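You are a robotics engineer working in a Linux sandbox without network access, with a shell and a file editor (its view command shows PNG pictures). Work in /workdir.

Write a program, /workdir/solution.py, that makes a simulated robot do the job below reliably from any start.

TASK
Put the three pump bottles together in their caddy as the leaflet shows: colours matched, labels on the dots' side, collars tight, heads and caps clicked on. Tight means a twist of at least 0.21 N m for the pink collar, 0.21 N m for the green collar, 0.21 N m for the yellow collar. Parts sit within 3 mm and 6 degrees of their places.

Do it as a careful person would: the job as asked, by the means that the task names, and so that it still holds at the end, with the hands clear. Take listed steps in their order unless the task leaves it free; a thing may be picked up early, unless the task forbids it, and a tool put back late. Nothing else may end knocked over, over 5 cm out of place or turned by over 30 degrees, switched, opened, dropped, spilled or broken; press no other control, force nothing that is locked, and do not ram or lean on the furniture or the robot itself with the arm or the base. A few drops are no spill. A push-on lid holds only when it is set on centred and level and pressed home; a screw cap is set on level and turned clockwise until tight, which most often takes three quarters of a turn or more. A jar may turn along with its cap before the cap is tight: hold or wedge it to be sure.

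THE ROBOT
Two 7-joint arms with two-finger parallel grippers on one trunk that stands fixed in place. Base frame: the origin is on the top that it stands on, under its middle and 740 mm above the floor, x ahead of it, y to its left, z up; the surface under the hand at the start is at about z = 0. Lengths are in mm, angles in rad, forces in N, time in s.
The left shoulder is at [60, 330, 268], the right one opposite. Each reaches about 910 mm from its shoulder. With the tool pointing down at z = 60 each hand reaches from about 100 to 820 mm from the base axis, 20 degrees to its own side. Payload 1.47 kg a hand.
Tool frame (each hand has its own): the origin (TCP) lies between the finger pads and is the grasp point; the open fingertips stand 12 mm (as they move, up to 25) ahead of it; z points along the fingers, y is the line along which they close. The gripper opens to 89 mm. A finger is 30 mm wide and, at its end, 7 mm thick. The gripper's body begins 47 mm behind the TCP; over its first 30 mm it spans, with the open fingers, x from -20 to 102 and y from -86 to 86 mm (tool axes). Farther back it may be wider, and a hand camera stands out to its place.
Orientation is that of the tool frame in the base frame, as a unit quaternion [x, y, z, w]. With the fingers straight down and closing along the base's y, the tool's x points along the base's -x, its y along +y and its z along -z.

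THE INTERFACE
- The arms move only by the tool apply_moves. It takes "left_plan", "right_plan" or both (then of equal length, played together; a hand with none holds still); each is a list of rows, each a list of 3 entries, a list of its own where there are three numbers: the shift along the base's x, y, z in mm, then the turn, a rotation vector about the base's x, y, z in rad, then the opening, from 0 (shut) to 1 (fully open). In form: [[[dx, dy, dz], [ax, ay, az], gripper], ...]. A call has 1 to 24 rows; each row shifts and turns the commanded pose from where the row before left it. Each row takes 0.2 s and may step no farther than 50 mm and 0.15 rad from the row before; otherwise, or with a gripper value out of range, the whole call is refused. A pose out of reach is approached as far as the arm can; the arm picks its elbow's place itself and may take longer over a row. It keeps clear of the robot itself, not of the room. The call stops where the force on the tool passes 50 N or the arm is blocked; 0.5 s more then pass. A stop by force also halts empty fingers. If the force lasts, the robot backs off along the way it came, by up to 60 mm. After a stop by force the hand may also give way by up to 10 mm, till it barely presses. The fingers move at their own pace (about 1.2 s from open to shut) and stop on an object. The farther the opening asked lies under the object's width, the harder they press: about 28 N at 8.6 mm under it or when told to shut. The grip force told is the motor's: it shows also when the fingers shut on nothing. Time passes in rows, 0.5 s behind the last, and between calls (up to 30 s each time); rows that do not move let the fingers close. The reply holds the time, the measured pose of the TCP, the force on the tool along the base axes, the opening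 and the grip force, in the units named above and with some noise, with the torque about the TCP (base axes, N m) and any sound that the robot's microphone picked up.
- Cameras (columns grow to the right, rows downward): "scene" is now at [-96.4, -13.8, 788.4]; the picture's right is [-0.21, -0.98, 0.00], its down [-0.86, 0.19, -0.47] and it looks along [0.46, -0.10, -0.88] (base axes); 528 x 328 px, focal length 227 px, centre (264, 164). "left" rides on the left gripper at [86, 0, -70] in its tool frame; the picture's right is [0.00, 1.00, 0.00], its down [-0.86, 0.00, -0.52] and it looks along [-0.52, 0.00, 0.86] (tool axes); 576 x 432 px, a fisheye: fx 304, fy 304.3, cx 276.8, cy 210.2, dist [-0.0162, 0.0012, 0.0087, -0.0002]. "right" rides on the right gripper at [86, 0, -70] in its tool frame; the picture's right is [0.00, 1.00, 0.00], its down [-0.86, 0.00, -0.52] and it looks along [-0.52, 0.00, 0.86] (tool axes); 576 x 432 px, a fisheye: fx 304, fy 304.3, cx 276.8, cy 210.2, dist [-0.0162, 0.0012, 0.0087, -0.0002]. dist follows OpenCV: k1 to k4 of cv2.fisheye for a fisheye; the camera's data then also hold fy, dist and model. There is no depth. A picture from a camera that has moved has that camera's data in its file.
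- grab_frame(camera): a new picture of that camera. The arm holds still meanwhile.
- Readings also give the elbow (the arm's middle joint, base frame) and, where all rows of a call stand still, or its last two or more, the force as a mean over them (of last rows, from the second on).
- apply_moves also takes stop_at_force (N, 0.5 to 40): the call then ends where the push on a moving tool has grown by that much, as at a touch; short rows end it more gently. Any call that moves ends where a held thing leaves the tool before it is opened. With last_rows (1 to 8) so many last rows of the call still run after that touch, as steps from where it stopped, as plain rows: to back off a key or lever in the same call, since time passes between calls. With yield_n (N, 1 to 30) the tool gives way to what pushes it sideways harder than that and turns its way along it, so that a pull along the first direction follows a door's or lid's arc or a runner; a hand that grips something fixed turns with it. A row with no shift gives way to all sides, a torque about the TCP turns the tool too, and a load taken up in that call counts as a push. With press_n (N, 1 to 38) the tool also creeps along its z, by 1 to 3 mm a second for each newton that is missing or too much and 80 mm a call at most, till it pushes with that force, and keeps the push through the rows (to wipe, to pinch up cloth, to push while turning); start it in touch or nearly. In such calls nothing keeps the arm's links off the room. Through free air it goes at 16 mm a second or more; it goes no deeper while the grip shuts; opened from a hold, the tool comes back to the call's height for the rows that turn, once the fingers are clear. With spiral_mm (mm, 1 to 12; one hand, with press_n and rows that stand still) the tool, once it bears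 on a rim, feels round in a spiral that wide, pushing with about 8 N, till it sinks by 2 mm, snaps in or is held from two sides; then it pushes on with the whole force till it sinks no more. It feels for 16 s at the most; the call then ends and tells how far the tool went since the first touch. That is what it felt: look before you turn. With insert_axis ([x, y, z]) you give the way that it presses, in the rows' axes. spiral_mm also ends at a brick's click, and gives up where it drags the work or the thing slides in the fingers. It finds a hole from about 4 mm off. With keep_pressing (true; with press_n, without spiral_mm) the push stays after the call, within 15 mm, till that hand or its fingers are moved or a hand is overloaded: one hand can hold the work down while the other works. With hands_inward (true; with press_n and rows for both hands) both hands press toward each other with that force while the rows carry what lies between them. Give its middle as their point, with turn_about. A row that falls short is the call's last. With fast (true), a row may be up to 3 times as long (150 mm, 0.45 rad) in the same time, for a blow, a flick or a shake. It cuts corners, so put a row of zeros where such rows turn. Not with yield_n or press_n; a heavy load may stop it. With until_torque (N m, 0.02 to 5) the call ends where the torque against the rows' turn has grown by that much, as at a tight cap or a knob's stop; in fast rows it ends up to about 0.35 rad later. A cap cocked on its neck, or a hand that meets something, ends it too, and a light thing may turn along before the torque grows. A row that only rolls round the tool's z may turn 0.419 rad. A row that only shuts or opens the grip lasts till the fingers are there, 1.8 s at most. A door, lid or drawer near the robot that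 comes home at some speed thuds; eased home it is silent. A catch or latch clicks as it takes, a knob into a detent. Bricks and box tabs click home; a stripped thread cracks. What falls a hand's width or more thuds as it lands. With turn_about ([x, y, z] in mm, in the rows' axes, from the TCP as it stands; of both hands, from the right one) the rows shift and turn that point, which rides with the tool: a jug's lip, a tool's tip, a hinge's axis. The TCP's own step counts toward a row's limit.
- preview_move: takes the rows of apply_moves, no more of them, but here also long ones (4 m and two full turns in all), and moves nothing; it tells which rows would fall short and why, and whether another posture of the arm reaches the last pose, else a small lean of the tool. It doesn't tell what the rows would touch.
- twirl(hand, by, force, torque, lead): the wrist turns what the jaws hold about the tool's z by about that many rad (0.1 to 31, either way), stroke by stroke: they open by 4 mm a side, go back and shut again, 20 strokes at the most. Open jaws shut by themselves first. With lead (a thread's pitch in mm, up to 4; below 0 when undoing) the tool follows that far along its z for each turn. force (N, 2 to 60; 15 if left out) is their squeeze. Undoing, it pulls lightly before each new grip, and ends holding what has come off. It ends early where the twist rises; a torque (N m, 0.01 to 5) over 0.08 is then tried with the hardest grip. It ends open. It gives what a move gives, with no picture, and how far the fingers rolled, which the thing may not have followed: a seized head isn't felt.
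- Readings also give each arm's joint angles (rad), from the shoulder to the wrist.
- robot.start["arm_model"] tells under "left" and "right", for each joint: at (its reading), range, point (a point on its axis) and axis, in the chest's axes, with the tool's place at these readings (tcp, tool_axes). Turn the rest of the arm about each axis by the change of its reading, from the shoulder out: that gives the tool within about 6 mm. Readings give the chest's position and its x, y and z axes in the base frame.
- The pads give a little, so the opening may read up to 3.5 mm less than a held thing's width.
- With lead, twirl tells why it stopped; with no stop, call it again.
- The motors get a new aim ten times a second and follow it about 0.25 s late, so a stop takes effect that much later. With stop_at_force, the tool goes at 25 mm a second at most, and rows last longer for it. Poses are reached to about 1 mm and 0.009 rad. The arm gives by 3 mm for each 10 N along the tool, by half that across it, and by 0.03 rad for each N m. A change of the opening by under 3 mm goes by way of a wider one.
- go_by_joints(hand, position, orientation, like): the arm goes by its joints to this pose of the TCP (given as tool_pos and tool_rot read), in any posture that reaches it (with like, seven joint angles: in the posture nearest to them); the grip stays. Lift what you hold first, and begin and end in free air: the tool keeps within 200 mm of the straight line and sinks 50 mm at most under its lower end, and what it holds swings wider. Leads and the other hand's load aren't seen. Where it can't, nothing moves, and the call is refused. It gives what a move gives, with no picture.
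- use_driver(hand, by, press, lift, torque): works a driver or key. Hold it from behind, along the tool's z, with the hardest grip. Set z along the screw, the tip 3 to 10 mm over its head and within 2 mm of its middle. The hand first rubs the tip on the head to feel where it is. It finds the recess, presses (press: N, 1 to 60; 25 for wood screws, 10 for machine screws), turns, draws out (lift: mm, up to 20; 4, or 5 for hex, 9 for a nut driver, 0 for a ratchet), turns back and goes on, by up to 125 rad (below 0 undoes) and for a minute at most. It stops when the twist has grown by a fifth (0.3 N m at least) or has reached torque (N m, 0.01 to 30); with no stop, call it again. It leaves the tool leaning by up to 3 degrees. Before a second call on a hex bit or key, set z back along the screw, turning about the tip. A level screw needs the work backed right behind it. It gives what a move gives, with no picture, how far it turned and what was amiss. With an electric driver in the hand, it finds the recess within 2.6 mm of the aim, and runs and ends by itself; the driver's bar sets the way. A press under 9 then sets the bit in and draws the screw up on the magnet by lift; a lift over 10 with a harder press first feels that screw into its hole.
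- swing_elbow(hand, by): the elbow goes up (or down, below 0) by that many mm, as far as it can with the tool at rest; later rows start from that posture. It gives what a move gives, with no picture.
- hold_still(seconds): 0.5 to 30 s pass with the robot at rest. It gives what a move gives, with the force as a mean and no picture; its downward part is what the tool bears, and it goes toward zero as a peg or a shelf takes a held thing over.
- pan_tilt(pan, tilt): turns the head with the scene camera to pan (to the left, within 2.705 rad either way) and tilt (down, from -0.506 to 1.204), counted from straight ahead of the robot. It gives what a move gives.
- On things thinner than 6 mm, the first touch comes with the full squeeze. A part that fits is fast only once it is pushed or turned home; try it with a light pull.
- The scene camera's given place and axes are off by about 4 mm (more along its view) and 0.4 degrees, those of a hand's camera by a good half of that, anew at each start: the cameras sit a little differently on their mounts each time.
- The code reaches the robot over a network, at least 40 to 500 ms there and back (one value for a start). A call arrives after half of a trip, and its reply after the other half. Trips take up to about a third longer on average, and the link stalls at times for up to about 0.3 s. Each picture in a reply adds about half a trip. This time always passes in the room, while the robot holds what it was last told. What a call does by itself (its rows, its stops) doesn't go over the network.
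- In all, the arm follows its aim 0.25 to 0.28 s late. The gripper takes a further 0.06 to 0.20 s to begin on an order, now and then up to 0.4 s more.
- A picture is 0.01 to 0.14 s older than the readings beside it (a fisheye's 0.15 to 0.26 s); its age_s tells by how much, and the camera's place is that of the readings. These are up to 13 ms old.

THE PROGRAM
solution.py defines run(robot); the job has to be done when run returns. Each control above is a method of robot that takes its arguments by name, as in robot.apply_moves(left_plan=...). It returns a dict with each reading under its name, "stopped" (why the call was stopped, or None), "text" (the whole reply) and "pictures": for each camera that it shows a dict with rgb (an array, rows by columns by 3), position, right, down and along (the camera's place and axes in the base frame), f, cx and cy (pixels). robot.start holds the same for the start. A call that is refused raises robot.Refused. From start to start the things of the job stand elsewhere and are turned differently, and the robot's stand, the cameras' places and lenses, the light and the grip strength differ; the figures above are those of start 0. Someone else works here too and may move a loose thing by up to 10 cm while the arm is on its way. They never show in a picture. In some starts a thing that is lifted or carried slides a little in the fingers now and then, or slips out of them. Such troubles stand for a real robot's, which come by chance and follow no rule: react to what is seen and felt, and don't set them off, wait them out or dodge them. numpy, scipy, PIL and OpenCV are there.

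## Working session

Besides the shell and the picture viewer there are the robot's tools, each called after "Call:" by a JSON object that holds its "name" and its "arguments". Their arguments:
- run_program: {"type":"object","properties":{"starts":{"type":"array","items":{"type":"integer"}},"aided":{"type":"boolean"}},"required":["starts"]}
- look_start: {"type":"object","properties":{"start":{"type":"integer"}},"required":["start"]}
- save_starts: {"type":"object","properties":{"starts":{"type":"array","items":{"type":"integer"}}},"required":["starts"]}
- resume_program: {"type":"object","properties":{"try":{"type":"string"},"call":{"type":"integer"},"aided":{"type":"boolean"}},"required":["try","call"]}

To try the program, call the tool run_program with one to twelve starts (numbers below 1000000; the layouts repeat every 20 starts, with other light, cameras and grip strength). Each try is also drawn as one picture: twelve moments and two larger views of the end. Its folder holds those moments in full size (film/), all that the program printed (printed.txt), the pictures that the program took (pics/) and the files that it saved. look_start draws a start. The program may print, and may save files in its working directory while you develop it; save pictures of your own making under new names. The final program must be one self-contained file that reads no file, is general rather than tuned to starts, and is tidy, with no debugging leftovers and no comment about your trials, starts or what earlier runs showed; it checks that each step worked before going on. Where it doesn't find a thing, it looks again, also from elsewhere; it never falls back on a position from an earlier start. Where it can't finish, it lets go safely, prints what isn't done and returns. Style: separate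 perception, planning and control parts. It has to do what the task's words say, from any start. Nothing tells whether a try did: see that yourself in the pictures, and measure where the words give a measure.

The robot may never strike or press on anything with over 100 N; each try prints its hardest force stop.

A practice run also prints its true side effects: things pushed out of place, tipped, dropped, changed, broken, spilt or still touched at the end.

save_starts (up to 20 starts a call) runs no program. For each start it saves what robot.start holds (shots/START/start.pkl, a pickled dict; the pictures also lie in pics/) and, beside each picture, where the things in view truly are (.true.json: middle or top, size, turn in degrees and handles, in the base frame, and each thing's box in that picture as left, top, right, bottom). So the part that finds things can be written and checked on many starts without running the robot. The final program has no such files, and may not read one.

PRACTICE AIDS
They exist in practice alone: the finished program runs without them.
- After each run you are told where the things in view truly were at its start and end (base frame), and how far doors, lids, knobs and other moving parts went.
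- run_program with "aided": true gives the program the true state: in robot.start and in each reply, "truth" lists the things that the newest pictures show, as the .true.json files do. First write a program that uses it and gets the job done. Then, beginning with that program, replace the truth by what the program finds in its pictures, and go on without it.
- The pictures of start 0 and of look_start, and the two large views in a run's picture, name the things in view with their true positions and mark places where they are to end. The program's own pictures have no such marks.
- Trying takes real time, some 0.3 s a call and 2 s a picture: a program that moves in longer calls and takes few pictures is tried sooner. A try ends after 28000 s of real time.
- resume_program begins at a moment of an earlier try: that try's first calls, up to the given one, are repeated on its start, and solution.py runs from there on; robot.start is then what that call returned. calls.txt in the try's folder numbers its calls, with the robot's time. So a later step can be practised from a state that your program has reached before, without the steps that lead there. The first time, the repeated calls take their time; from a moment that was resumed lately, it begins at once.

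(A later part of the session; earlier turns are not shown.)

```bash
cd /workdir && cat src/d_*
```

```text
# ======================================================================================
# Planning
# ======================================================================================

HIGH = 345.0  # at this height a hand passes over everything on the table
REACH = 720.0
STRIDE, TURN_STRIDE = 36.0, 0.13
FAR = 25.0  # gaps beyond this are not told apart
TRAVEL_GAP, TIGHT_GAP = 14.0, 2.0

# Where a part is held: a height on its axis, how far the fingertips reach past that point,
# the width there, and the stretch of the axis along which the pads may bear.
Grip = namedtuple("Grip", "height depth width stretch")
GRIPS = {"bottle": Grip(62, 10, 46.0, (5, 80)), "pump": Grip(10, 6, 13.0, (3, 17)),
         "collar": Grip(9, 6, 31.0, (0, 18)), "head": Grip(7.5, 4, 17.0, (0, 15)),
         "cap": Grip(46, 9, 38.7, (8, 64))}
# How far above its seat a part is clear of what it goes into or onto.
ENTRY_HEIGHTS = {"bottle": 35.0, "pump": 104.0, "collar": 46.0, "head": 11.5, "cap": 62.5}
# Leans from which a squat part, let go on its rim, settles upright.
SETTLING_LEANS = {"collar": (0.25, 0.5), "head": (0.2, 0.4)}

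# hold is the part's pose in the tool frame; attitude is the tool's rotation for setting the part
# down on the table, or None if it goes straight into the set.
Grasp = namedtuple("Grasp", "hold width opening attitude")
Route = namedtuple("Route", "poses joints")
Delivery = namedtuple("Delivery", "route goal")


def pointing_down(position, looking):
    """The tool's pose with the fingers down and its camera looking along that heading."""
    return make_pose(position, turn(Z * looking) @ np.diag([-1.0, 1, -1]))


def backed_off(tool, distance):
    return shifted(tool, -tool[:3, 2] * distance)


def tool_tilt(rotation):
    return math.acos(np.clip(-rotation[2, 2], -1, 1))


def standoff(part, grasp):
    """How far the open hand must be drawn back from the grasp to be clear of the part."""
    return max(40.0, 40 - to_outer(grasp.hold, part.shape.vertices)[:, 2].min())


def lift_height(part):
    hanging = part.kind == "pump" and tilt_of(part.pose) < 0.5
    return ENTRY_HEIGHTS["pump"] + 12 if hanging else 50.0 if part.middle[2] > 55 else 35.0


def clamped(hold, part):
    """The part's pose in the tool frame once the shutting pads have centred and squared it."""
    middle = to_outer(hold, Z * GRIPS[part.kind].height)
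    closing = hold[1, :3]
    if abs(closing[2]) > 0.7 or part.kind == "bottle":
        square_on = np.round(closing / abs(closing).max() * 0.51)
    else:
        square_on = unit(closing * [1, 1, 0])
    return shifted(turned(hold, np.cross(hold[:3, :3] @ square_on, Y), middle), Y * -middle[1])


def righting_pose(part):
    """About where the hand has to be to take a lying part in order to stand it up."""
    top = heading(part.pose[:3, 2])
    place = to_outer(part.pose, Z * GRIPS[part.kind].height) + Z * 25
    return turned(pointing_down(place, top), level(top + math.pi / 2) * 0.8, place)


def sweep(start, goal, spin=None, base=None):
    """Poses from start to goal, turning by spin about the vertical, along an arc if a base is given."""
    if spin is None:
        spin = wrap(heading(goal[:3, 1]) - heading(start[:3, 1]))
    rest = turn_vector((turn(Z * spin) @ start[:3, :3]).T @ goal[:3, :3])
    first, last = start[:3, 3], goal[:3, 3]
    count = math.ceil(max(norm(last - first) * (1 if base is None else 1.25) / STRIDE,
                          (abs(spin) + norm(rest)) / TURN_STRIDE, 1e-6))
    poses = []
    for share in np.arange(1, count + 1) / count:
        position = first + share * (last - first)
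        if base is not None:
            radius = np.interp(share, [0, 1], [norm((end - base)[:2]) for end in (first, last)])
            bearing = np.interp(share, [0, 1], [heading(end - base) for end in (first, last)])
            position = base + radius * level(bearing) + position[2] * Z
        poses.append(make_pose(position, turn(Z * spin * share) @ start[:3, :3] @ turn(rest * share)))
    return poses


def best_first(candidates, surcharge):
    """Yields (cost, item) candidates by rising cost plus surcharge, which is worked out only as needed.

    The surcharge function gives an extra cost with the item to yield, or None to reject it.
    """
    waiting = []
    for index, (cost, item) in enumerate(sorted(candidates, key=lambda candidate: candidate[0])):
        while waiting and waiting[0][0] <= cost:
            yield heapq.heappop(waiting)[2]
        verdict = surcharge(item)
        if verdict is not None:
            heapq.heappush(waiting, (cost + verdict[0], index, verdict[1]))
    while waiting:
        yield heapq.heappop(waiting)[2]


def towards(wanted, weight=2.0):
    """A cost of the headings from which a camera may look."""
    return lambda looking: weight * abs(wrap(looking - wanted))


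def crowding_cost(gap):
    return 12 / gap ** 1.5 - 12 / FAR ** 1.5


class Body:
    """A hand with its opening and its load, in the tool frame."""

    def __init__(self, opening, part=None, hold=None):
        self.solid, self.probes = self.bare(round(min(opening, FULL_OPENING)))
        if part is not None:
            self.solid = Solid.union([self.solid, part.shape.solid.at(hold)])
            self.probes = np.vstack([self.probes, to_outer(hold, part.shape.vertices)])
        self.low, self.high = self.probes.min(0) - FAR, self.probes.max(0) + FAR

    @staticmethod
    @functools.lru_cache(maxsize=None)
    def bare(opening):
        blocks = finger_blocks(opening) + HAND_BODY + HAND_CAMERA
        return Solid.of(blocks), np.vstack([block.corners for block in blocks])

    def distance(self, tool, points):
        local = to_inner(tool, points)
        return self.solid.distance(local[((local > self.low) & (local < self.high)).all(1)]).min(initial=FAR)


class Workspace:
    """What one arm has to keep clear of, and the routes that do so."""

    def __init__(self, scene, arm, other_arm, without=()):
        self.arm = arm
        self.floor = 85.0 if all(scene.parts["bottle", colour].seated for colour in COLOURS) else 125.0
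        cloud = np.vstack([thing.cloud for thing in scene.things(without)])
        self.cloud = cloud[np.argsort(cloud[:, 2])]
        self.boards = Solid.union(board.solid for board in scene.boards)
        self.board_rims = np.vstack([np.zeros((0, 3))] + [
            board.cloud[board.shape.solid.distance(board.shape.cloud * [1, 1, 0] + Z * 4) > -0.5]
            for board in scene.boards])
        self.robot = Solid.union([other_arm, Solid.of(arm.blocks(arm.zero)).only([0, -1])])
        self.tall = Solid.union([other_arm] + [thing.solid for thing in scene.things()
                                               if thing.kind in ("leaflet", "post")])

    def gap(self, tool, body):
        """The hand's distance from everything. Table and boards are known best, so they count triple."""
        probes = to_outer(tool, body.probes)
        low, high = probes.min(0) - FAR, probes.max(0) + FAR
        cloud = self.cloud[np.searchsorted(self.cloud[:, 2], low[2]):]
        cloud = cloud[(cloud[:, 0] > low[0]) & (cloud[:, 0] < high[0])
                      & (cloud[:, 1] > low[1]) & (cloud[:, 1] < high[1])]
        gap = min(body.distance(tool, cloud), 3 * probes[:, 2].min())
        near = self.robot.only(norm(self.robot.frames[:, :3, 3] - tool[:3, 3]) < norm(self.robot.halves) + 290)
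        gap = min(gap, near.distance(probes).min() - 8)
        if probes[:, 2].min() < BOARD_HEIGHT + FAR / 3:
            gap = min(gap, 3 * self.boards.distance(probes).min(), 3 * body.distance(tool, self.board_rims))
        return gap

    def arm_is_clear(self, joints, tool, body):
        if joints is None or self.arm.slack(joints) < 0.06 or abs(joints[5]) < 0.12 or joints[3] < 0.55:
            return False
        spine = self.arm.spine(joints)
        points = np.vstack([np.linspace(start, end, 7) for start, end in zip(spine[1:], spine[2:])])
        room = self.arm.LINK_RADIUS + 8
        if self.tall.distance(points).min() < room or body.distance(tool, points[:7]) < 0:
            return False
        low = points[points[:, 2] < 160 + room]
        return all(point[2] > room + BOARD_HEIGHT and norm(self.cloud - point).min() > room for point in low)

    def trace(self, joints, poses, body, gap):
        """The joints after the poses, or None if the arm cannot pass them with that gap."""
        for pose in poses:
            joints = self.arm.follow(joints, pose)
            if not self.arm_is_clear(joints, pose, body) or self.gap(pose, body) < gap:
                return None
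        return joints

    def route(self, joints, start, goal, body):
        """A straight move if that is clear, else the lowest clear way up, across and down.

        The way across stays higher than any loose part, wherever that may have been put meanwhile.
        """
        spin = wrap(heading(goal[:3, 1]) - heading(start[:3, 1]))
        swing = heading(goal[:3, 3] - self.arm.base) - heading(start[:3, 3] - self.arm.base)
        spin += TAU * round((joints[6] + swing - spin) / TAU)
        end_gap = min(self.gap(start, body), self.gap(goal, body))
        if norm(goal[:3, 3] - start[:3, 3]) < 130 or start[2, 3] > goal[2, 3] + 60:
            poses = sweep(start, goal, spin)
            end = self.trace(joints, poses, body, np.clip(end_gap - 1, 0.5, TRAVEL_GAP))
            if end is not None:
                return Route(poses, end)
        safe = self.floor - min((body.probes @ end[2, :3]).min() for end in (start, goal))
        lowest = max(start[2, 3], goal[2, 3], safe)
        heights = np.append(np.arange(lowest, 430, 28.0), np.arange(lowest - 40, max(goal[2, 3] + 30, safe), -40.0))
        for height, base in itertools.product(heights, (None, self.arm.base)):
            over_start, over_goal = (shifted(end, Z * (height - end[2, 3])) for end in (start, goal))
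            legs = [sweep(start, over_start), sweep(over_start, over_goal, spin, base), sweep(over_goal, goal)]
            if any(self.gap(pose, body) < TRAVEL_GAP for pose in legs[1][::-3] + [over_start]):
                continue
            end = joints
            for leg, gap in zip(legs, (min(end_gap - 1, TIGHT_GAP), TRAVEL_GAP, min(end_gap - 1, 8))):
                end = end if end is None else self.trace(end, leg, body, gap)
            if end is not None:
                return Route([pose for leg in legs for pose in leg + leg[-1:]], end)
        return None

    def entry(self, goal):
        """The pose high over the table from which the hand comes down to the goal."""
        outward = (backed_off(goal, 120)[:3, 3] - self.arm.base) * [1, 1, 0]
        position = self.arm.base + unit(outward) * np.clip(norm(outward), 210, 540) + Z * HIGH
        return pointing_down(position, heading(goal[:3, 1]) - math.pi / 2)

    def reaches(self, goal, body):
        """Whether the arm can take up the pose, coming from its entry."""
        if norm((goal[:3, 3] - self.arm.base)[:2]) > REACH:
            return False
        entry = self.entry(goal)
        joints = self.arm.natural(entry)
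        return (joints is not None and self.arm_is_clear(self.arm.follow(joints, goal, 12), goal, body)
                and self.gap(entry, body) >= TRAVEL_GAP)

    def route_from_entry(self, goal, body):
        entry = self.entry(goal)
        return self.route(self.arm.natural(entry), entry, goal, body) if self.reaches(goal, body) else None


def grasp_frames(part):
    """Tool rotations in the part's frame that close across it or along it, with their pitch from its top."""
    rotation = part.pose[:3, :3]
    first = 0.0 if part.kind == "bottle" or tilt_of(part.pose) < 0.1 else heading(rotation[2]) + math.pi / 2
    closings = [level(first + angle) for angle in circle(4 if part.kind == "bottle" else 24)]
    for closing in closings + [Z, -Z] * (part.kind in SETTLING_LEANS):
        if abs(rotation[2] @ closing) > 0.45:
            continue
        approach = -Z if closing[2] == 0 else unit(-rotation[2] * [1, 1, 0])
        for pitch in np.radians(np.arange(-180, 180, 7.5)):
            z_axis = turn(closing * pitch) @ approach
            frame = np.column_stack([np.cross(closing, z_axis), closing, z_axis])
            if tool_tilt(rotation @ frame) < 1.1:
                yield frame, pitch if closing[2] == 0 else None


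def release_attitudes(part, frame, pitch):
    """The ways to end a grasp, as (cost, tool rotation); the rotation is None for the way into the set."""
    tilt = tilt_of(part.pose)
    if pitch is None:
        return [(22.0, part.pose[:3, :3] @ frame)] if abs(tilt - math.pi / 2) < 0.2 else []
    if part.kind == "pump":
        return [(3 * abs(pitch), None)] if abs(pitch) < 1.6 else []
    slant = 0.55 if part.kind == "bottle" and tilt < 0.3 else 0.01
    ends = [(6 * abs(pitch), None)] if abs(pitch) < slant else []
    leans = [(8.0, 0.0)]
    if tilt > 0.9:
        leans += [(8 + 3 * lean, lean) for lean in SETTLING_LEANS.get(part.kind, ())] + [(20.0, math.pi / 2)]
    for cost, lean in leans:
        attitude = frame @ turn(Y * -math.copysign(lean, pitch))
        if tool_tilt(attitude) < 1.1:
            ends.append((cost + 2 * tool_tilt(attitude) ** 2, attitude))
    return ends


def grasp_candidates(part):
    """All (cost, Grasp) by which the pads bear well on the part without touching what it rests on."""
    grip, shape = GRIPS[part.kind], part.shape
    floor = to_outer(part.pose, shape.vertices)[:, 2].min()
    axis = np.outer(np.arange(*grip.stretch) + 0.5, Z)
    for frame, pitch in grasp_frames(part):
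        width = grip.width if pitch is not None else 2 * shape.blocks[0].half[2]
        tip = tip_reach(width)
        corners = lattice([-15, 15], [-width / 2 - 9, width / 2 + 9], [tip]).reshape(-1, 3)
        cost = 2 * tool_tilt(part.pose[:3, :3] @ frame) ** 2
        if part.kind in ("bottle", "head"):
            cost += (0.6 if part.kind == "bottle" else 0) * abs(frame[0, 1])
            cost += (1.0 if part.kind == "head" else 0) * frame[1, 1] ** 2
        ends = release_attitudes(part, frame, pitch)
        if part.kind == "head" and abs(frame[1, 1]) > 0.55:
            ends = [end for end in ends if end[1] is not None]
        square_on = pitch is not None and abs(pitch) < 0.01
        for end_cost, attitude in ends:
            options = []
            for aside, less in itertools.product((0,) if square_on else (0, -8, 8), (0, 1.5, 3, 4.5, 6, 8, 11)):
                tool = make_pose(grip.height * Z - frame @ [aside, 0, tip - grip.depth + less], frame)
                hold = inverse(tool)
                on_pad = to_outer(hold, axis)
                contact = ((abs(on_pad[:, 0]) < 14) & (on_pad[:, 2] < tip) & (on_pad[:, 2] > tip - 37)).sum()
                if pitch is None:
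                    contact = 2 * (grip.depth - less) + 8
                if contact < 6 or to_outer(part.pose @ tool, corners)[:, 2].min() < floor + 1:
                    continue
                if attitude is not None:
                    bottom = (to_outer(hold, shape.vertices) @ attitude[2]).min()
                    if (corners @ attitude[2]).min() < bottom + 1:
                        continue
                options.append((cost + end_cost + 20 / contact + 0.1 * less + 0.03 * abs(aside),
                                Grasp(hold, width, None, attitude)))
            yield from sorted(options, key=lambda option: option[0])[:4]


class Planner:
    """Chooses looks, grasps and routes from what the scene believes."""

    def __init__(self, scene, arms):
        self.scene, self.arms = scene, arms
        self.parks = {hand: pointing_down(arm.base + [240, 0.7 * arm.base[1], HIGH], math.copysign(2.4, arm.base[1]))
                      for hand, arm in arms.items()}
        self.parked = {hand: Solid.union([Solid.of(arm.blocks(arm.natural(self.parks[hand]))),
                                          Body(FULL_OPENING).solid.at(self.parks[hand])])
                       for hand, arm in arms.items()}
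        self.failures = []

    def workspace(self, hand, without=()):
        return Workspace(self.scene, self.arms[hand], self.parked[other_hand(hand)], without)

    def hands_for(self, place):
        """The hands, the better placed one first."""
        return sorted(HANDS, key=lambda hand: norm((place - self.arms[hand].base)[:2]))

    def survey_poses(self, hand):
        """Poses from which one hand's camera sees its half of the table from all sides."""
        side = math.copysign(1, self.arms[hand].base[1])
        stops = [(250, 120, -0.1), (430, 100, 0.1), (330, 160, 1.2), (520, 330, 2.2), (400, 490, 1.9),
                 (210, 540, 3.3), (230, 130, 3.3), (420, 330, -1.57)]
        return [pointing_down((x, side * y, HIGH), side * looking) for x, y, looking in stops]

    def looks(self, hand, place, distances, heading_cost, lowest=0.0):
        """Yields lists of poses, best first, that show the place from those horizontal distances."""
        space, body = self.workspace(hand), Body(FULL_OPENING)
        things = [thing for thing in self.scene.things() if thing.solid.distance(place[None])[0] > 0]
        blockers = Solid.union([space.robot] + [thing.solid for thing in things])
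        lowest = max(lowest, place[2] + 95, 150)
        options = [(heading_cost(looking) + (height - lowest) / 70 + extra / 50, (looking, height, extra))
                   for looking in circle(16) for height in np.arange(lowest, HIGH + 1, 35) for extra in (0, 50, 100, 150)]

        def check(option):
            looking, height, extra = option
            poses = [pointing_down(place * [1, 1, 0] + (CAMERA_MOUNT[0, 3] - distance - extra) * level(looking)
                                   + Z * height, looking) for distance in distances]
            for pose in poses:
                eye = (pose @ CAMERA_MOUNT)[:3, 3]
                if (not 180 < norm((pose[:3, 3] - space.arm.base)[:2]) < 690
                        or norm((eye - place)[:2]) > 1.2 * (eye - place)[2]
                        or blockers.first_hit(eye, place[None], 6)[0] < 0.97 or space.gap(pose, body) < 18):
                    return None
            route = space.route_from_entry(poses[0], body)
            if route and space.trace(route.joints, sweep(poses[0], poses[-1]), body, TRAVEL_GAP) is not None:
                return 0, poses
            return None

        return best_first(options, check)

    def free_spots(self, part, place, count=5):
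        """Flat, open places within reach of both hands, as (cost, point on the surface)."""
        grid = table_grid(20, 0).reshape(-1, 3)
        (near, far), (right, left) = TABLE
        reaches = np.array([norm(grid - arm.base) for arm in self.arms.values()])
        grid = grid[(reaches.min(0) > 215) & (reaches.min(0) < 520) & (grid[:, 0] > near + 110)
                    & (grid[:, 0] < far - 100) & (grid[:, 1] > right + 100) & (grid[:, 1] < left - 100)]
        tall = Solid.union(thing.solid for thing in self.scene.things([part]))
        boards = Solid.union(board.solid for board in self.scene.boards)
        edge = Solid(boards.frames, boards.halves + Z * 200, boards.radii).distance(grid)
        room = np.min([tall.distance(grid + Z * height) for height in (12, 60, 112)], 0)
        reach = np.max([norm(grid - arm.base) for arm in self.arms.values()], 0)
        costs = (norm((grid - place)[:, :2]) / 250 + np.maximum(110 - room, 0) / 15
                 + np.maximum(reach - 620, 0) / 60 + 2 * ((edge > 0) & (edge < 50)))
        spots = []
        for index in np.argsort(costs):
            point = grid[index] + Z * BOARD_HEIGHT * (edge[index] < 0)
            if (abs(edge[index]) > 32 and room[index] > 40 and len(spots) < count
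                    and all(norm(point - other) > 70 for _, other in spots)):
                spots.append((costs[index], point))
        return spots

    def goals(self, part, grasp, spots, tool):
        """The part's possible end poses with this grasp, as (cost, pose)."""
        if grasp.attitude is None:
            seat = self.scene.seat(part)
            poses = [(0, seat @ make_pose(rotation=turn(Z * spin)))
                     for spin in circle(1 if part.kind in ("bottle", "head") else 16)]
        else:
            poses = []
            for (cost, spot), spin in itertools.product(spots, circle(12)):
                rotation = turn(Z * spin) @ grasp.attitude @ grasp.hold[:3, :3]
                bottom = (part.shape.vertices @ rotation[2]).min()
                poses.append((cost, make_pose(spot - rotation @ part.shape.middle * [1, 1, 0] - Z * bottom, rotation)))
        return [(cost + 0.25 * abs(wrap(heading(pose[:3, :3] @ grasp.hold[1, :3]) - heading(tool[:3, 1]))), pose)
                for cost, pose in poses]

    def delivery(self, space, joints, tool, part, grasp, spots=None):
        """The best way to carry the held part to over its seat, or to over a free spot."""
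        carrying, open_hand = Body(grasp.width, part, grasp.hold), Body(grasp.width + 10)
        if spots is None and grasp.attitude is not None:
            spots = self.free_spots(part, tool[:3, 3])

        def check(goal):
            end = goal @ inverse(grasp.hold)
            gap = min(space.gap(pose, open_hand) for pose in (end, backed_off(end, 45)))
            if tilt_of(goal) > 0.9 and space.gap(righting_pose(part.at(goal)), open_hand) < 8:
                return None
            return (crowding_cost(gap), goal) if gap > TIGHT_GAP and space.reaches(end, open_hand) else None

        for goal in itertools.islice(best_first(self.goals(part, grasp, spots, tool), check), 10):
            end = goal @ inverse(grasp.hold)
            over = shifted(end, Z * (ENTRY_HEIGHTS[part.kind] + 16 if grasp.attitude is None else 35))
            rest = sweep(over, end) + sweep(end, backed_off(end, standoff(part, grasp)))
            route = space.route(joints, tool, over, carrying)
            if route and space.trace(route.joints, rest, open_hand, 1) is not None:
                return Delivery(route, goal)
        return None

    def grasp(self, part):
        """The best hand and grasp for the next move of the part, or None."""
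        ranges = {hand: norm((part.middle - arm.base)[:2]) for hand, arm in self.arms.items()}
        spaces = {hand: self.workspace(hand, [part]) for hand in HANDS if ranges[hand] < REACH}
        spots = self.free_spots(part, part.middle)
        cloud = part.shape.cloud[::2]
        bulk = cloud[part.shape.solid.only([0]).distance(cloud) < 0.1] if part.kind == "head" else cloud

        def check(option):
            hand, grasp = option
            space, tool = spaces[hand], part.pose @ inverse(grasp.hold)
            if Body(grasp.width).distance(inverse(grasp.hold), bulk) < -1.2:
                return None
            reach = abs(to_outer(grasp.hold, cloud)[:, 1]).max() if part.kind == "head" else grasp.width / 2
            verdicts = []
            for play in (7, 3.5):
                body = Body(2 * (reach + play))
                gap = space.gap(tool, body)
                if gap > TIGHT_GAP:
                    gap = min([gap] + [space.gap(backed_off(tool, back), body) for back in (25, 55)])
                if gap > TIGHT_GAP:
                    verdicts.append((crowding_cost(gap) + 3 / play, grasp._replace(opening=2 * (reach + play))))
                if gap > 8:
                    break
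            if not verdicts or not space.reaches(tool, body):
                return None
            cost, grasp = min(verdicts, key=lambda verdict: verdict[0])
            return cost + 4 * sum(self.alike(tool, failed) for failed in self.failures), (hand, grasp)

        options = [(cost + ranges[hand] / 600, (hand, grasp)) for cost, grasp in grasp_candidates(part) for hand in spaces]
        for hand, grasp in itertools.islice(best_first(options, check), 400):
            if self.can_transfer(spaces[hand], part, grasp, spots):
                return hand, grasp
        return None

    @staticmethod
    def adjusted(grasp, planned, measured, kind):
        """The grasp for a part that was measured anew, where only a turn about its own axis does not matter."""
        shift, rotation = difference(measured, planned)
        if kind != "bottle" and (kind != "head" or grasp.attitude is not None):
            spin = turn_vector(planned[:3, :3].T @ measured[:3, :3])[2]
            grasp = grasp._replace(hold=grasp.hold @ make_pose(rotation=turn(Z * spin)))
            rotation = rotation - spin * planned[:3, 2]
        if norm(shift) > 6 or norm(rotation) > 0.3:
            return None
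        return grasp

    def overhead_pose(self, load, joints, over):
        """Poses that bring the camera from beside the seat to above it, or None if there is no room."""
        space, body = self.workspace(load.hand), load.body
        place = (over @ load.grasp.hold)[:3, 3]
        shift = (place - (over @ CAMERA_MOUNT)[:3, 3]) * [1, 1, 0]
        if norm(shift) > 45:
            for rise in (0, 15, 30):
                raised = shifted(over, Z * rise)
                poses = sweep(over, raised) + sweep(raised, shifted(raised, shift - unit(shift) * 25))
                if space.trace(joints, poses, body, 9) is not None:
                    return poses
        return None

    @staticmethod
    def alike(first, second):
        shift, rotation = difference(first, second)
        return norm(shift) < 15 and norm(rotation) < 0.25

    def can_transfer(self, space, part, grasp, spots):
        tool = part.pose @ inverse(grasp.hold)
        hover, lifted = backed_off(tool, standoff(part, grasp)), shifted(tool, Z * lift_height(part))
        body = Body(grasp.opening)
        route = space.route_from_entry(hover, body)
        if route is None:
            return False
        joints = space.trace(route.joints, sweep(hover, tool) + sweep(tool, lifted), body, 1)
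        return joints is not None and self.delivery(space, joints, lifted, part, grasp, spots) is not None
```

```bash
cd /workdir && cat src/e_*
```

```text
# ======================================================================================
# Control
# ======================================================================================

class Setback(Exception):
    """A step did not work. It may work when it is tried again."""


class Rig:
    """The robot's two arms with their cameras, and its latest readings."""

    MAX_ROWS = 24

    def __init__(self, robot, scene):
        self.robot, self.scene, self.reading = robot, scene, robot.start
        chest = make_pose(self.reading["chest position"], np.array(self.reading["chest axes"]).T)
        self.arms = {hand: Kinematics(robot.start["arm_model"][hand], chest) for hand in HANDS}
        self.openings = dict.fromkeys(HANDS, FULL_OPENING)
        self.biases = dict.fromkeys(HANDS, np.zeros(3))
        self.snapped = False

    def call(self, control, **arguments):
        """Runs one of the robot's controls; gives the reason why it stopped early, if it did."""
        try:
            self.reading = getattr(self.robot, control)(**arguments)
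        except self.robot.Refused as refusal:
            raise Setback(f"{control} was refused: {refusal}") from refusal
        self.snapped |= "snap" in str(self.reading.get("heard"))
        return self.reading.get("stopped")

    def tool(self, hand):
        """The tool's pose, in line with the places that its camera's pictures give."""
        return make_pose(self.reading[f"{hand}_tool_pos"] + self.biases[hand],
                         Rotation.from_quat(self.reading[f"{hand}_tool_rot"]).as_matrix())

    def joints(self, hand):
        return np.array(self.reading[f"{hand}_joint angles"])

    def width(self, hand):
        return self.reading[f"{hand}_grip_width"]

    def steps(self, hand, steps, **options):
        """Plays (shift, turn) steps; gives the reason for a stop."""
        opening = self.openings[hand] / FULL_OPENING
        rows = [[shift.tolist(), rotation.tolist(), opening] for shift, rotation in steps]
        for start in range(0, len(rows), self.MAX_ROWS):
            stopped = self.call("apply_moves", **{f"{hand}_plan": rows[start:start + self.MAX_ROWS]}, **options)
            if stopped:
                return stopped
        return None

    def rest(self, hand, rows=1, **options):
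        return self.steps(hand, np.zeros((rows, 2, 3)), **options)

    def grip(self, hand, opening):
        self.openings[hand] = float(min(opening, FULL_OPENING))
        self.rest(hand)

    def move(self, hand, poses):
        """Goes through the poses in free air."""
        poses = [self.tool(hand)] + sweep(self.tool(hand), poses[0]) + list(poses[1:])
        stopped = self.steps(hand, map(difference, poses[1:], poses))
        if stopped or norm(self.tool(hand)[:3, 3] - poses[-1][:3, 3]) > 15:
            raise Setback(f"the {hand} hand did not arrive: {stopped}")

    def settle(self, hand, goal, tolerance=0.4):
        """Corrects the last millimetres, as far as the joints' friction lets it."""
        for attempt in range(6):
            shift, rotation = difference(goal, self.tool(hand))
            if norm(shift * [1, 1, 0.5]) < tolerance * (1 + attempt / 8) and norm(rotation) < 0.012:
                return
            self.move(hand, [shifted(goal, shift * (-0.25 if attempt else 0))] * 2)

    def feel(self, hand, goal, force, stride=5.0):
        """Goes straight towards the goal; tells whether that much force stopped the hand."""
        shift, rotation = difference(goal, self.tool(hand))
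        count = math.ceil(max(norm(shift) / stride, norm(rotation) / TURN_STRIDE, 1e-6))
        return bool(self.steps(hand, [(shift / count, rotation / count)] * count, stop_at_force=force))

    def jump(self, hand, pose):
        """Goes to a pose high over the table, in the arm's natural posture."""
        joints = self.arms[hand].natural(pose)
        stopped = "out of reach" if joints is None else self.call(
            "go_by_joints", hand=hand, position=pose[:3, 3].tolist(),
            orientation=Rotation.from_matrix(pose[:3, :3]).as_quat().tolist(), like=joints.tolist())
        if stopped:
            raise Setback(f"the {hand} hand did not arrive: {stopped}")

    def photo(self, hand):
        """Adds a picture from the hand's camera to the scene."""
        self.rest(hand)
        picture = self.robot.grab_frame(camera=hand)["pictures"][hand]
        solids = []
        for each in HANDS:
            blocks = finger_blocks(self.width(each)) + (HAND_BODY + HAND_CAMERA) * (each != hand)
            solids += [Solid.of(blocks).at(self.tool(each)), Solid.of(self.arms[each].blocks(self.joints(each)))]
        view = self.scene.add_view(hand, picture, Solid.union(solids))
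        self.biases[hand] = (view.told_pose @ inverse(CAMERA_MOUNT))[:3, 3] - self.reading[f"{hand}_tool_pos"]
        return view


class Load:
    """A part in a hand: the grasp as it is believed to be now, and the pose that the part was taken from."""

    def __init__(self, hand, part, grasp, origin):
        self.hand, self.part, self.grasp, self.origin = hand, part, grasp, origin

    def tool_for(self, pose):
        return pose @ inverse(self.grasp.hold)

    @property
    def body(self):
        return Body(self.grasp.width, self.part, self.grasp.hold)


# How a part goes into its seat: the heights above it at which it is centred before it meets an opening,
# the height under which it has gone in, the force that ends the descent, and its play in the opening.
Mating = namedtuple("Mating", "gates inside force play")
MATINGS = {"bottle": Mating((33,), 3.0, 6.0, 1.2), "pump": Mating((100, 31), 3.0, 4.0, 2.0),
           "collar": Mating((46, 18), 12.4, 5.0, 1.0), "head": Mating((10.5,), 7.2, 4.0, 0.7),
           "cap": Mating((61, 29), 3.7, 6.0, 1.0)}
PRESS_FORCES = {"head": 12.0, "cap": 15.0}
COLLAR_TORQUE, COLLAR_PITCH = 0.3, 3.0


class Hands:
    """Looking, picking, carrying and fitting, by one hand at a time while the other is parked."""

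    def __init__(self, rig, scene, planner):
        self.rig, self.scene, self.planner = rig, scene, planner
        self.load = None

    # -- With the hand empty

    def rise(self, hand):
        tool = self.rig.tool(hand)
        if tool[2, 3] < HIGH - 15 or tool_tilt(tool) > 0.2:
            space = self.planner.workspace(hand)
            route = space.route(self.rig.joints(hand), tool, space.entry(tool), Body(self.rig.width(hand)))
            self.rig.move(hand, route.poses if route else [shifted(tool, Z * (HIGH - tool[2, 3]))])

    def park(self, hand):
        park = self.planner.parks[hand]
        if not self.planner.alike(self.rig.tool(hand), park):
            self.rise(hand)
            self.rig.jump(hand, park)

    def travel(self, hand, goal, opening=FULL_OPENING):
        """Brings the hand to the goal in the posture that the planner counts on."""
        self.park(other_hand(hand))
        space, rig = self.planner.workspace(hand), self.rig
        planned = space.route_from_entry(goal, Body(opening))
        if planned is None:
            raise Setback("there is no clear way")
        route = space.route(rig.joints(hand), rig.tool(hand), goal, Body(max(opening, rig.width(hand))))
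        if route is None or len(route.poses) > 30 or abs(route.joints - planned.joints).max() > 0.3:
            self.rise(hand)
            rig.jump(hand, space.entry(goal))
            route = planned
        rig.openings[hand] = opening
        rig.move(hand, route.poses)

    def look(self, place, distances, heading_cost=None, lowest=0.0, hands=None):
        """Takes pictures of a place from those horizontal distances."""
        for hand in hands or self.planner.hands_for(place):
            cost = heading_cost or towards(heading(self.rig.tool(hand)[:3, 1]) - math.pi / 2, 0.3)
            for poses in self.planner.looks(hand, place, distances, cost, lowest):
                for pose in poses:
                    self.travel(hand, pose)
                    self.rig.photo(hand)
                return

    def pick(self, hand, part, grasp):
        """Takes hold of the part after a last look at it, and lifts it."""
        rig, scene = self.rig, self.scene
        planned = part.pose
        self.travel(hand, backed_off(planned @ inverse(grasp.hold), standoff(part, grasp)), grasp.opening)
        first = rig.photo(hand).number
        if scene.still_there(part, first) is False:
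            raise Setback("it is no longer where it was")
        grasp = self.planner.adjusted(grasp, planned, scene.refine(part).pose, part.kind)
        if grasp is None:
            raise Setback("it lies otherwise than it seemed")
        tool = part.pose @ inverse(grasp.hold)
        hover = backed_off(tool, standoff(part, grasp))
        rig.settle(hand, hover, 1.5)
        if rig.feel(hand, backed_off(tool, 2.5), 7.0):
            self.planner.failures.append(tool)
            rig.move(hand, [hover])
            raise Setback("the fingers met something on the way to it")
        rig.settle(hand, tool, 0.9)
        rig.grip(hand, 0)
        if not -3.5 < rig.width(hand) - grasp.width < (7.5 if part.kind == "head" and tilt_of(part.pose) > 0.9 else 2):
            self.planner.failures.append(tool)
            width = rig.width(hand)
            rig.grip(hand, grasp.opening)
            rig.move(hand, [hover])
            raise Setback(f"the fingers shut to {width} mm")
        tool = rig.tool(hand)
        grasp = grasp._replace(hold=clamped(inverse(tool) @ part.pose, part), width=rig.width(hand))
        self.load = Load(hand, part, grasp, tool @ grasp.hold)
        lifted = shifted(tool, Z * lift_height(part))
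        scene.moved(part, None)
        self.carry([lifted])

    # -- With a load

    def check_load(self):
        """Makes sure that the part is still between the fingers."""
        load = self.load
        if self.rig.width(load.hand) < GRIPS[load.part.kind].width - 5:
            load.part.last_place = to_outer(self.rig.tool(load.hand) @ load.grasp.hold, load.part.shape.middle)
            self.scene.moved(load.part, None)
            self.load = None
            raise Setback("it slipped out of the fingers")

    def carry(self, poses):
        try:
            self.rig.move(self.load.hand, poses)
        finally:
            self.check_load()

    def feel(self, goal, force, stride=5.0):
        touched = self.rig.feel(self.load.hand, goal, force, stride)
        self.check_load()
        return touched

    def settle(self, goal, tolerance=0.4):
        try:
            self.rig.settle(self.load.hand, goal, tolerance)
        finally:
            self.check_load()

    def look_past_load(self):
        """Takes a picture and reads from it how the part sits in the hand; gives it and whether the part slid."""
        load = self.load
        view = self.rig.photo(load.hand)
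        self.check_load()
        tool = self.rig.tool(load.hand)
        hold, slid = self.scene.fit_hold(load.part, tool, load.grasp.hold, view)
        load.grasp = load.grasp._replace(hold=hold)
        view.robot_solid = Solid.union([view.robot_solid, load.part.at(tool @ hold).solid])
        return view, slid

    def deliver(self):
        """Carries the part to over its seat or a free spot; gives the pose that it is to get there."""
        load = self.load
        delivery = self.planner.delivery(self.planner.workspace(load.hand), self.rig.joints(load.hand),
                                         self.rig.tool(load.hand), load.part, load.grasp)
        if delivery is None:
            self.planner.failures.append(load.tool_for(load.origin))
            raise Setback("there is no clear way to carry it")
        self.carry(delivery.route.poses)
        return delivery.goal

    def let_go(self):
        """Opens the fingers and draws the hand back."""
        load, rig = self.load, self.rig
        tool = rig.tool(load.hand)
        rig.grip(load.hand, max(load.grasp.width + 10, load.grasp.opening))
        self.load = None
        self.scene.moved(load.part, tool @ load.grasp.hold)
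        rig.move(load.hand, [backed_off(tool, standoff(load.part, load.grasp))])

    def set_down(self, goal):
        """Lowers the part from over the goal till it rests, and lets go."""
        load = self.load
        self.look_past_load()
        tool = load.tool_for(goal)
        self.carry([shifted(tool, Z * (self.rig.tool(load.hand)[2, 3] - tool[2, 3]))])
        if not self.feel(shifted(tool, Z * 4), 4.0):
            self.feel(shifted(tool, Z * -6), 3.0, 1.5)
        self.let_go()

    def put_back(self):
        """Returns the part to where it was taken from."""
        load, rig = self.load, self.rig
        over = shifted(load.tool_for(load.origin), Z * lift_height(load.part.at(load.origin)))
        route = self.planner.workspace(load.hand).route(rig.joints(load.hand), rig.tool(load.hand), over, load.body)
        if route is None:
            load.grasp = load.grasp._replace(attitude=rig.tool(load.hand)[:3, :3])
            self.set_down(self.deliver())
        else:
            self.carry(route.poses)
            self.set_down(load.origin)

    # -- Putting together

    def aim(self, goal):
        """Measures the seat and the part in the hand together; gives the tool's pose at the seat."""
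        load, rig = self.load, self.rig
        over = rig.tool(load.hand)
        views = []
        beyond = self.planner.overhead_pose(load, rig.joints(load.hand), over)
        if beyond is not None:
            self.carry(beyond + beyond[-1:])
            views.append(self.look_past_load()[0])
            self.carry(beyond[-2::-1] + [over])
        views.append(self.look_past_load()[0])
        if not self.scene.follow_set(load.part.colour, views):
            raise Setback("the caddy is no longer where it was")
        seat = self.scene.seat(load.part)
        if load.part.kind not in ("bottle", "head"):
            seat[:3, :3] = goal[:3, :3]
        return load.tool_for(seat)

    def lower_into(self, tool):
        """Lowers the part into its seat. Where it meets a rim, it tries again a little to the side."""
        load = self.load
        mating = MATINGS[load.part.kind]
        height = self.rig.tool(load.hand)[2, 3] - tool[2, 3]
        over = shifted(tool, Z * height)
        ahead = heading(tool[:3, 1]) - math.pi / 2
        tries = [np.zeros(3)] + [mating.play * rank * level(ahead + way) for rank in (1, 2)
                                 for way in np.array([0, 2, 1, 3]) * TAU / 4]
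        self.carry([over])
        for offset in tries:
            aim = shifted(tool, offset)
            for gate in (gate for gate in mating.gates if gate < height):
                if self.feel(shifted(aim, Z * gate), mating.force):
                    break
                self.settle(shifted(aim, Z * gate), mating.play / 2)
            else:
                self.feel(shifted(aim, Z * (mating.inside - 5)), mating.force, 1.0 if mating.gates[-1] < 20 else 2.5)
            height = self.rig.tool(load.hand)[2, 3] - tool[2, 3]
            if height < mating.inside:
                return aim
            height = min([gate for gate in mating.gates if gate > height], default=height + 3) + 0.1
            self.carry([shifted(aim, Z * height)])
        self.carry([over])
        raise Setback("it does not go in")

    def press_home(self, tool):
        """Pushes a head or a cap down till it clicks."""
        force = PRESS_FORCES[self.load.part.kind]
        for _ in range(3):
            if self.rig.snapped:
                return
            self.feel(shifted(tool, Z * -force / 3), force, 1.0)

    def screw_on(self):
        """Turns the collar down its thread till the twist is well over what counts as tight."""
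        hand = self.load.hand
        self.rig.rest(hand, 4, press_n=6.0)
        for _ in range(6):
            stopped = self.rig.call("twirl", hand=hand, by=2 * TAU, force=15.0, torque=COLLAR_TORQUE, lead=COLLAR_PITCH)
            if "torque asked for" in str(stopped):
                return True
        return False

    def fit(self):
        """Puts the part in the hand into its seat; tells whether it felt and sounded right."""
        kind = self.load.part.kind
        tool = self.aim(self.deliver())
        self.rig.snapped = False
        tool = self.lower_into(tool)
        fast = True
        if kind == "collar":
            fast = self.screw_on()
        elif kind in PRESS_FORCES:
            self.press_home(tool)
            fast = self.rig.snapped
        self.let_go()
        return fast
```

```bash
cd /workdir && cat src/f_* dev.py build.sh ed.py lab.py
```

```text
# ======================================================================================
# The job
# ======================================================================================

class Job:
    """Works through the leaflet's steps, checking each part before going on."""

    TRIES = 7

    def __init__(self, robot):
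        self.scene = Scene()
        self.rig = Rig(robot, self.scene)
        self.planner = Planner(self.scene, self.rig.arms)
        self.hands = Hands(self.rig, self.scene, self.planner)

    def photograph_table(self):
        for hand in HANDS:
            self.hands.park(other_hand(hand))
            self.hands.rise(hand)
            self.rig.openings[hand] = FULL_OPENING
            for pose in self.planner.survey_poses(hand):
                self.rig.jump(hand, pose)
                self.rig.photo(hand)

    def survey(self):
        """Finds the furniture and the parts, and learns how the cameras sit."""
        scene = self.scene
        for _ in range(3):
            self.photograph_table()
            scene.learn_table_colour()
            if scene.find_caddy() > FAIR_FIT:
                break
            scene.caddy.since = scene.view_count
        else:
            raise Setback("the caddy is not to be seen")
        scene.calibrate()
        scene.find_leaflet()
        scene.find_boards()
        scene.find_parts()
        for hand in reversed(HANDS):
            for side in (-Y, Y):
                facing = towards(heading(scene.caddy.pose[:3, :3] @ side))
                self.hands.look(to_outer(scene.caddy.pose, Z * 42), (140, 20), facing, hands=[hand])
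        scene.calibrate()
        if scene.orient_caddy() < 0.15:
            self.look_for_dots()

    def look_for_dots(self):
        caddy = self.scene.caddy
        for side, x in itertools.product((-1, 1), POCKETS.values()):
            self.hands.look(to_outer(caddy.pose, [x, side * 42, 20]), (120,), towards(heading(caddy.pose[:3, 1] * -side)))
        if self.scene.orient_caddy() < 0.1:
            raise Setback("the caddy's dots are not to be seen")

    def new_side(self, part):
        """A cost of headings that favours facing a bottle's label, or else a side not yet seen closely."""
        if part.kind == "bottle" and part.pose is not None and abs(part.pose[2, 1]) < 0.6:
            return towards(heading(part.pose[:3, 1]))
        place = part.last_place if part.pose is None else part.middle
        seen = [heading(place - view.eye) for view in self.scene.views
                if view.number >= part.since and 50 < norm((place - view.eye)[:2]) < 170 and view.project(place)[1]]
        return lambda looking: -2 * min((abs(wrap(looking - angle)) for angle in seen), default=0)

    def locate(self, part):
        """Looks at a loose part from near by till its pose is sure; searches the table if it is not there."""
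        scene, searched = self.scene, False
        for attempt in range(7):
            first = scene.view_count
            if part.pose is not None:
                place = part.middle
                self.hands.look(place, (140, 60) if attempt else (105, 25), self.new_side(part) if attempt else None)
            elif part.last_place is not None and attempt < 3:
                place = part.last_place * [1, 1, 0]
                self.hands.look(place, (170, 40), self.new_side(part), lowest=290)
            elif not searched:
                part.since, searched = first, True
                self.photograph_table()
                scene.find(part)
                continue
            else:
                break
            fit = scene.update(part, first)
            scene.update_neighbours(part, place, first)
            if part.pose is None or norm((part.middle - place)[:2]) > 25:
                continue
            sides_matter = part.kind in ("bottle", "head")
            if attempt >= 4 or fit.quality > GOOD_FIT - 0.12 * (part.kind == "pump") and (fit.lead > 0.4 or not sides_matter):
                return
        if part.pose is None:
            raise Setback("it is not to be seen")

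    def is_in_place(self, part, hand):
        """Looks whether the part sits in its seat."""
        views = [self.rig.photo(hand)]
        self.scene.follow_set(part.colour, views)
        error = self.scene.seat_error(part, views)
        return True

    def install(self, part):
        """Brings one part into its seat, standing it up or moving it to a better place first if need be."""
        hands = self.hands
        for _ in range(self.TRIES):
            try:
                self.locate(part)
                plan = self.planner.grasp(part)
                if plan is None:
                    print(f"{part.name}: there is no way to take it")
                    return
                hand, grasp = plan
                hands.pick(hand, part, grasp)
                if grasp.attitude is not None:
                    hands.set_down(hands.deliver())
                elif hands.fit() and self.is_in_place(part, hand):
                    part.pose, part.seated = self.scene.seat(part), True
                    return
            except Setback as setback:
                print(f"{part.name}: {setback}")
                self.free_hand()

    def free_hand(self):
        """Puts down what is still held."""
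        if self.hands.load:
            try:
                self.hands.put_back()
            except Setback as setback:
                print(f"putting it back: {setback}")

    def assemble(self):
        parts = self.scene.parts
        for step, kind in enumerate(STEPS):
            for colour in COLOURS * 2:
                if not parts[kind, colour].seated and (step == 0 or parts[STEPS[step - 1], colour].seated):
                    self.install(parts[kind, colour])

    def finish(self):
        self.free_hand()
        for hand in HANDS:
            self.hands.rise(hand)
        missing = [part.name for part in self.scene.parts.values() if not part.seated]
        print("Not done: " + ", ".join(missing) if missing else "All three bottles are put together.")


def run(robot):
    job = Job(robot)
    try:
        job.survey()
        job.assemble()
    except Setback as setback:
        print(f"Stopped: {setback}")
    job.finish()


# ---- DEV HOOKS ----
import pickle, time, traceback, os
np.set_printoptions(precision=1, suppress=True, linewidth=250)
cv2.setNumThreads(1)
_LOG = open('log.txt', 'w'); _CL = open('calls.log', 'w')
_TN = {'bottle': 'bottle', 'pump': 'pump', 'collar': 'collar', 'head': 'pump head', 'cap': 'travel cap'}
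_S = {'t': 0, 'n': 0, 'truth': {}, 'job': None}
def log(*a): print(f"{_S['t']:.0f}s #{_S['n']}", *a, file=_LOG, flush=True)
_print = print
def print(*a, **k):
    if 'file' not in k: log('PRINT', *a)
    _print(*a, **k)
def _centre(kind, pose):
    return to_outer(pose, {'bottle': [0, 0, 53], 'pump': [0, 0, -33.5], 'collar': [0, 0, 9], 'head': [0, -3, 7.5], 'cap': [0, 0, 32], 'caddy': [0, 0, 20]}[kind])
def _truth(th): return _S['truth'].get((th.colour + ' ' + _TN[th.kind]) if th.colour else 'bottle caddy')
def _err(th, pose=None):
    pose = th.pose if pose is None else pose; t = _truth(th)
    if pose is None: return 'LOST' + (f' true {t["centre"]}' if t else '')
    if t is None: return f'{_centre(th.kind, pose)} tilt {np.degrees(tilt_of(pose)):.0f}'
    y = f" yaw{np.degrees(wrap(heading(pose[:3, 0]) - np.radians(t['yaw']))):+.0f}" if th.kind in ('bottle', 'head', 'caddy') and t['tilt'] < 5 else ''
    return f"err{_centre(th.kind, pose) - t['centre']} tilt {t['tilt']}{np.degrees(tilt_of(pose)) - t['tilt']:+.0f}{y}"
class _Proxy:
    def __init__(s, robot):
        s.robot, s.start, s.Refused = robot, dict(robot.start), robot.Refused
        s.out = None if getattr(robot, 'replay', 0) else open('replies.pkl', 'wb'); s.note('start', {}, s.start)
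    def note(s, name, kw, r):
        _S['t'] = r.get('time_s', _S['t'])
        job = _S['job']; held = job and job.hands.load and _truth(job.hands.load.part)
        for t in r.get('truth') or []:
            old = _S['truth'].get(t['name'])
            if old and 'centre' in t and old is not held and (norm(np.subtract(t['centre'], old['centre'])) > 3 or abs(t.get('tilt', 0) - old.get('tilt', 0)) > 5):
                log('TRUTH MOVE', t['name'], old['centre'], old['yaw'], old.get('tilt'), '->', t['centre'], t['yaw'], t.get('tilt'))
            _S['truth'][t['name']] = t
        h = kw.get('hand') or kw.get('camera') or ('left' if 'left_plan' in kw else 'right')
        rows = kw.get(h + '_plan'); held = job and job.hands.load and _truth(job.hands.load.part)
        extra = {k: v for k, v in r.items() if not k.startswith(('left_', 'right_', 'chest', 'head', 'stopped in')) and v is not None and k not in ('text', 'truth', 'pictures', 'time_s', 'arm_model', 'taken') and 'joints allow' not in k}
        if extra.get('stopped'): extra['stopped'] = extra['stopped'].split('; the commanded')[0].replace('the force on the tool changed by as much as was asked', 'FORCE')
        if h + '_tool_pos' in r:
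            T = make_pose(r[h + '_tool_pos'], Rotation.from_quat(r[h + '_tool_rot']).as_matrix())
            _print(_S['n'], _S['t'], name[:5], h[0], f'{len(rows)}x{np.sum([x[0] for x in rows], 0)}' if rows else '', {k: v for k, v in kw.items() if k[:4] in ('stop', 'pres', 'by', 'unti')} or '',
                   r[h + '_tool_pos'], f'y{heading(T[:3, 1]) - math.pi / 2:.2f} t{tool_tilt(T):.2f}', 'F', r[h + '_wrist_force'], 'M', r[h + '_moment'], 'w', r[h + '_grip_width'], extra or '',
                   f"held {to_inner(T, held['centre'])} {held['tilt']}" if held else '', file=_CL, flush=True)
        if extra.get('heard') not in (None, 'snap'): log('HEARD', extra['heard'])
        if s.out:
            rec = dict(r); rec['pictures'] = {c: dict(p, rgb=None) for c, p in (r.get('pictures') or {}).items()} if name == 'grab_frame' else {}
            pickle.dump((name, kw, rec), s.out); s.out.flush()
    def __getattr__(s, name):
        def call(**kw):
            r = getattr(s.robot, name)(**kw); _S['n'] += 1; s.note(name, kw, r); return r
        return call
def _after(cls, name, text):
    f = getattr(cls, name)
    def g(self, *a, **k):
        t = time.process_time(); r = f(self, *a, **k); out = text(self, r, *a); t = time.process_time() - t
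        if out: log(name, out, f'({t:.0f}s cpu)' if t > 3 else '')
        return r
    setattr(cls, name, g)
def _surveyed(job, r):
    return '\n   ' + '\n   '.join([f'caddy {_err(job.scene.caddy)} leaflet {job.scene.leaflet.pose is not None} boards {len(job.scene.boards)} rack {job.scene.rack.pose is not None}'] + [f'{p.name} LOST' for p in job.scene.parts.values() if p.pose is None])
_after(Job, 'survey', _surveyed)
_after(Scene, 'orient_caddy', lambda s, r: f'{r:.2f}')
_after(Scene, 'update', lambda s, r, p, first: f'{p.name} q{r.quality:.2f} lead{r.lead:.2f} since{p.since} {_err(p)}')
_after(Planner, 'grasp', lambda s, r, p: 'NONE' if r is None else f'{p.name} {r[0]} tilt{np.degrees(tool_tilt(p.pose @ inverse(r[1].hold))):.0f}>{"seat" if r[1].attitude is None else round(np.degrees(tool_tilt(r[1].attitude)))} open{r[1].opening:.0f}')
_after(Hands, 'pick', lambda s, r, h, p, g: f'w{s.load.grasp.width} {_err(p, s.rig.tool(h) @ s.load.grasp.hold)}')
_after(Scene, 'fit_hold', lambda s, r, p, tool, hold, view: f'v{view.number} slid={r[1]} d{to_outer(r[0], p.shape.middle) - to_outer(hold, p.shape.middle)} {np.degrees(difference(r[0], hold)[1])} {_err(p, tool @ r[0])}')
_follow = Scene.follow
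def _f(s, th, riders, views):
    p = th.pose; q = _follow(s, th, riders, views); log('  follow', th.name, f'q{q:.2f} d{(th.pose - p)[:2, 3]} {_err(th)}'); return q
Scene.follow = _f
_feel = Hands.feel
def _g(s, goal, force, stride=5.0):
    load = s.load; r = _feel(s, goal, force, stride)
    if load.grasp.attitude is None and (r or stride < 5):
        log('  feel', force, 'touch' if r else 'free', 'h%.1f' % ((s.rig.tool(load.hand) @ load.grasp.hold)[2, 3] - SEAT_HEIGHTS[load.part.kind]), 'off', (s.rig.tool(load.hand) - goal)[:2, 3], 'snap' * s.rig.snapped)
    return r
Hands.feel = _g
_after(Hands, 'screw_on', lambda s, r: f'{r} {_truth(s.load.part)}')
_after(Job, 'install', lambda s, r, p: f'{p.name} seated={p.seated} {_err(p)}\n')
_run = run
_init = Job.__init__
def _i(s, robot): _init(s, robot); _S['job'] = s
Job.__init__ = _i
def run(robot):
    try: _run(_Proxy(robot))
    except Exception:
        log(traceback.format_exc()); _print(traceback.format_exc()[-600:])
    log('END cpu %.0f' % time.process_time())
_after(Scene, 'seat_error', lambda s, r, p, v: f'{r and np.array([r[0], np.degrees(r[1]), np.degrees(r[2])])}')
cd /workdir; cat src/[a-f]_*.py > solution.py; [ "$1" = final ] || cat dev.py >> solution.py; python3 -m py_compile solution.py && wc -l solution.py
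def edit(name,*pairs):
    import glob
    p=glob.glob('/workdir/src/'+name+'*')[0]; s=open(p).read()
    for a,b in zip(pairs[::2],pairs[1::2]):
        assert s.count(a)==1,(s.count(a),a)
        s=s.replace(a,b)
    open(p,'w').write(s)
from off import *
import json,glob
def picview(sc,run,n):
    f=glob.glob(f'{run}/pics/{n:03d}_*.png')[0]; p=json.load(open(f[:-3]+'json')); p['rgb']=cv2.imread(f)[...,::-1]
    v=sc.add_view('left' if 'left' in f else 'right',p,NOTHING); v.name=n; return v
if __name__=='__main__':
    run='runs/012_start100'; ns=sorted(int(f.split('/')[-1][:3]) for f in glob.glob(run+'/pics/*.png'))[3:]
    sc=Scene()
    for n in ns:
        if n<=119: picview(sc,run,n)
    sc.learn_table_colour(); sc.find_caddy(); sc.calibrate(); sc.find_boards()
    ims=[]
    for c in ('pink','yellow'):
        p=sc.parts['bottle',c]; print(sc.find(p)[:3])
        m=p.shape.marks[0]
        for v in sc.views_of(p,12):
            out=[]
            for k in range(4):
                P=p.pose@make_pose(rotation=turn(Z*k*TAU/4)); pts=to_outer(P,m.points); f=(-P[:3,1]@unit(v.eye-pts[4]))
                if f>.2: out.append((k,round(f,2),v.layer(c,v.colours(v.project(pts)[0][None]))[0].round(2)))
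            print(v.name,round(norm(v.eye-p.middle)),*out)
            if len(ims)%6 or not out or True: ims.append(draw(p,v,sc,200))
    mosaic(ims,8)
```

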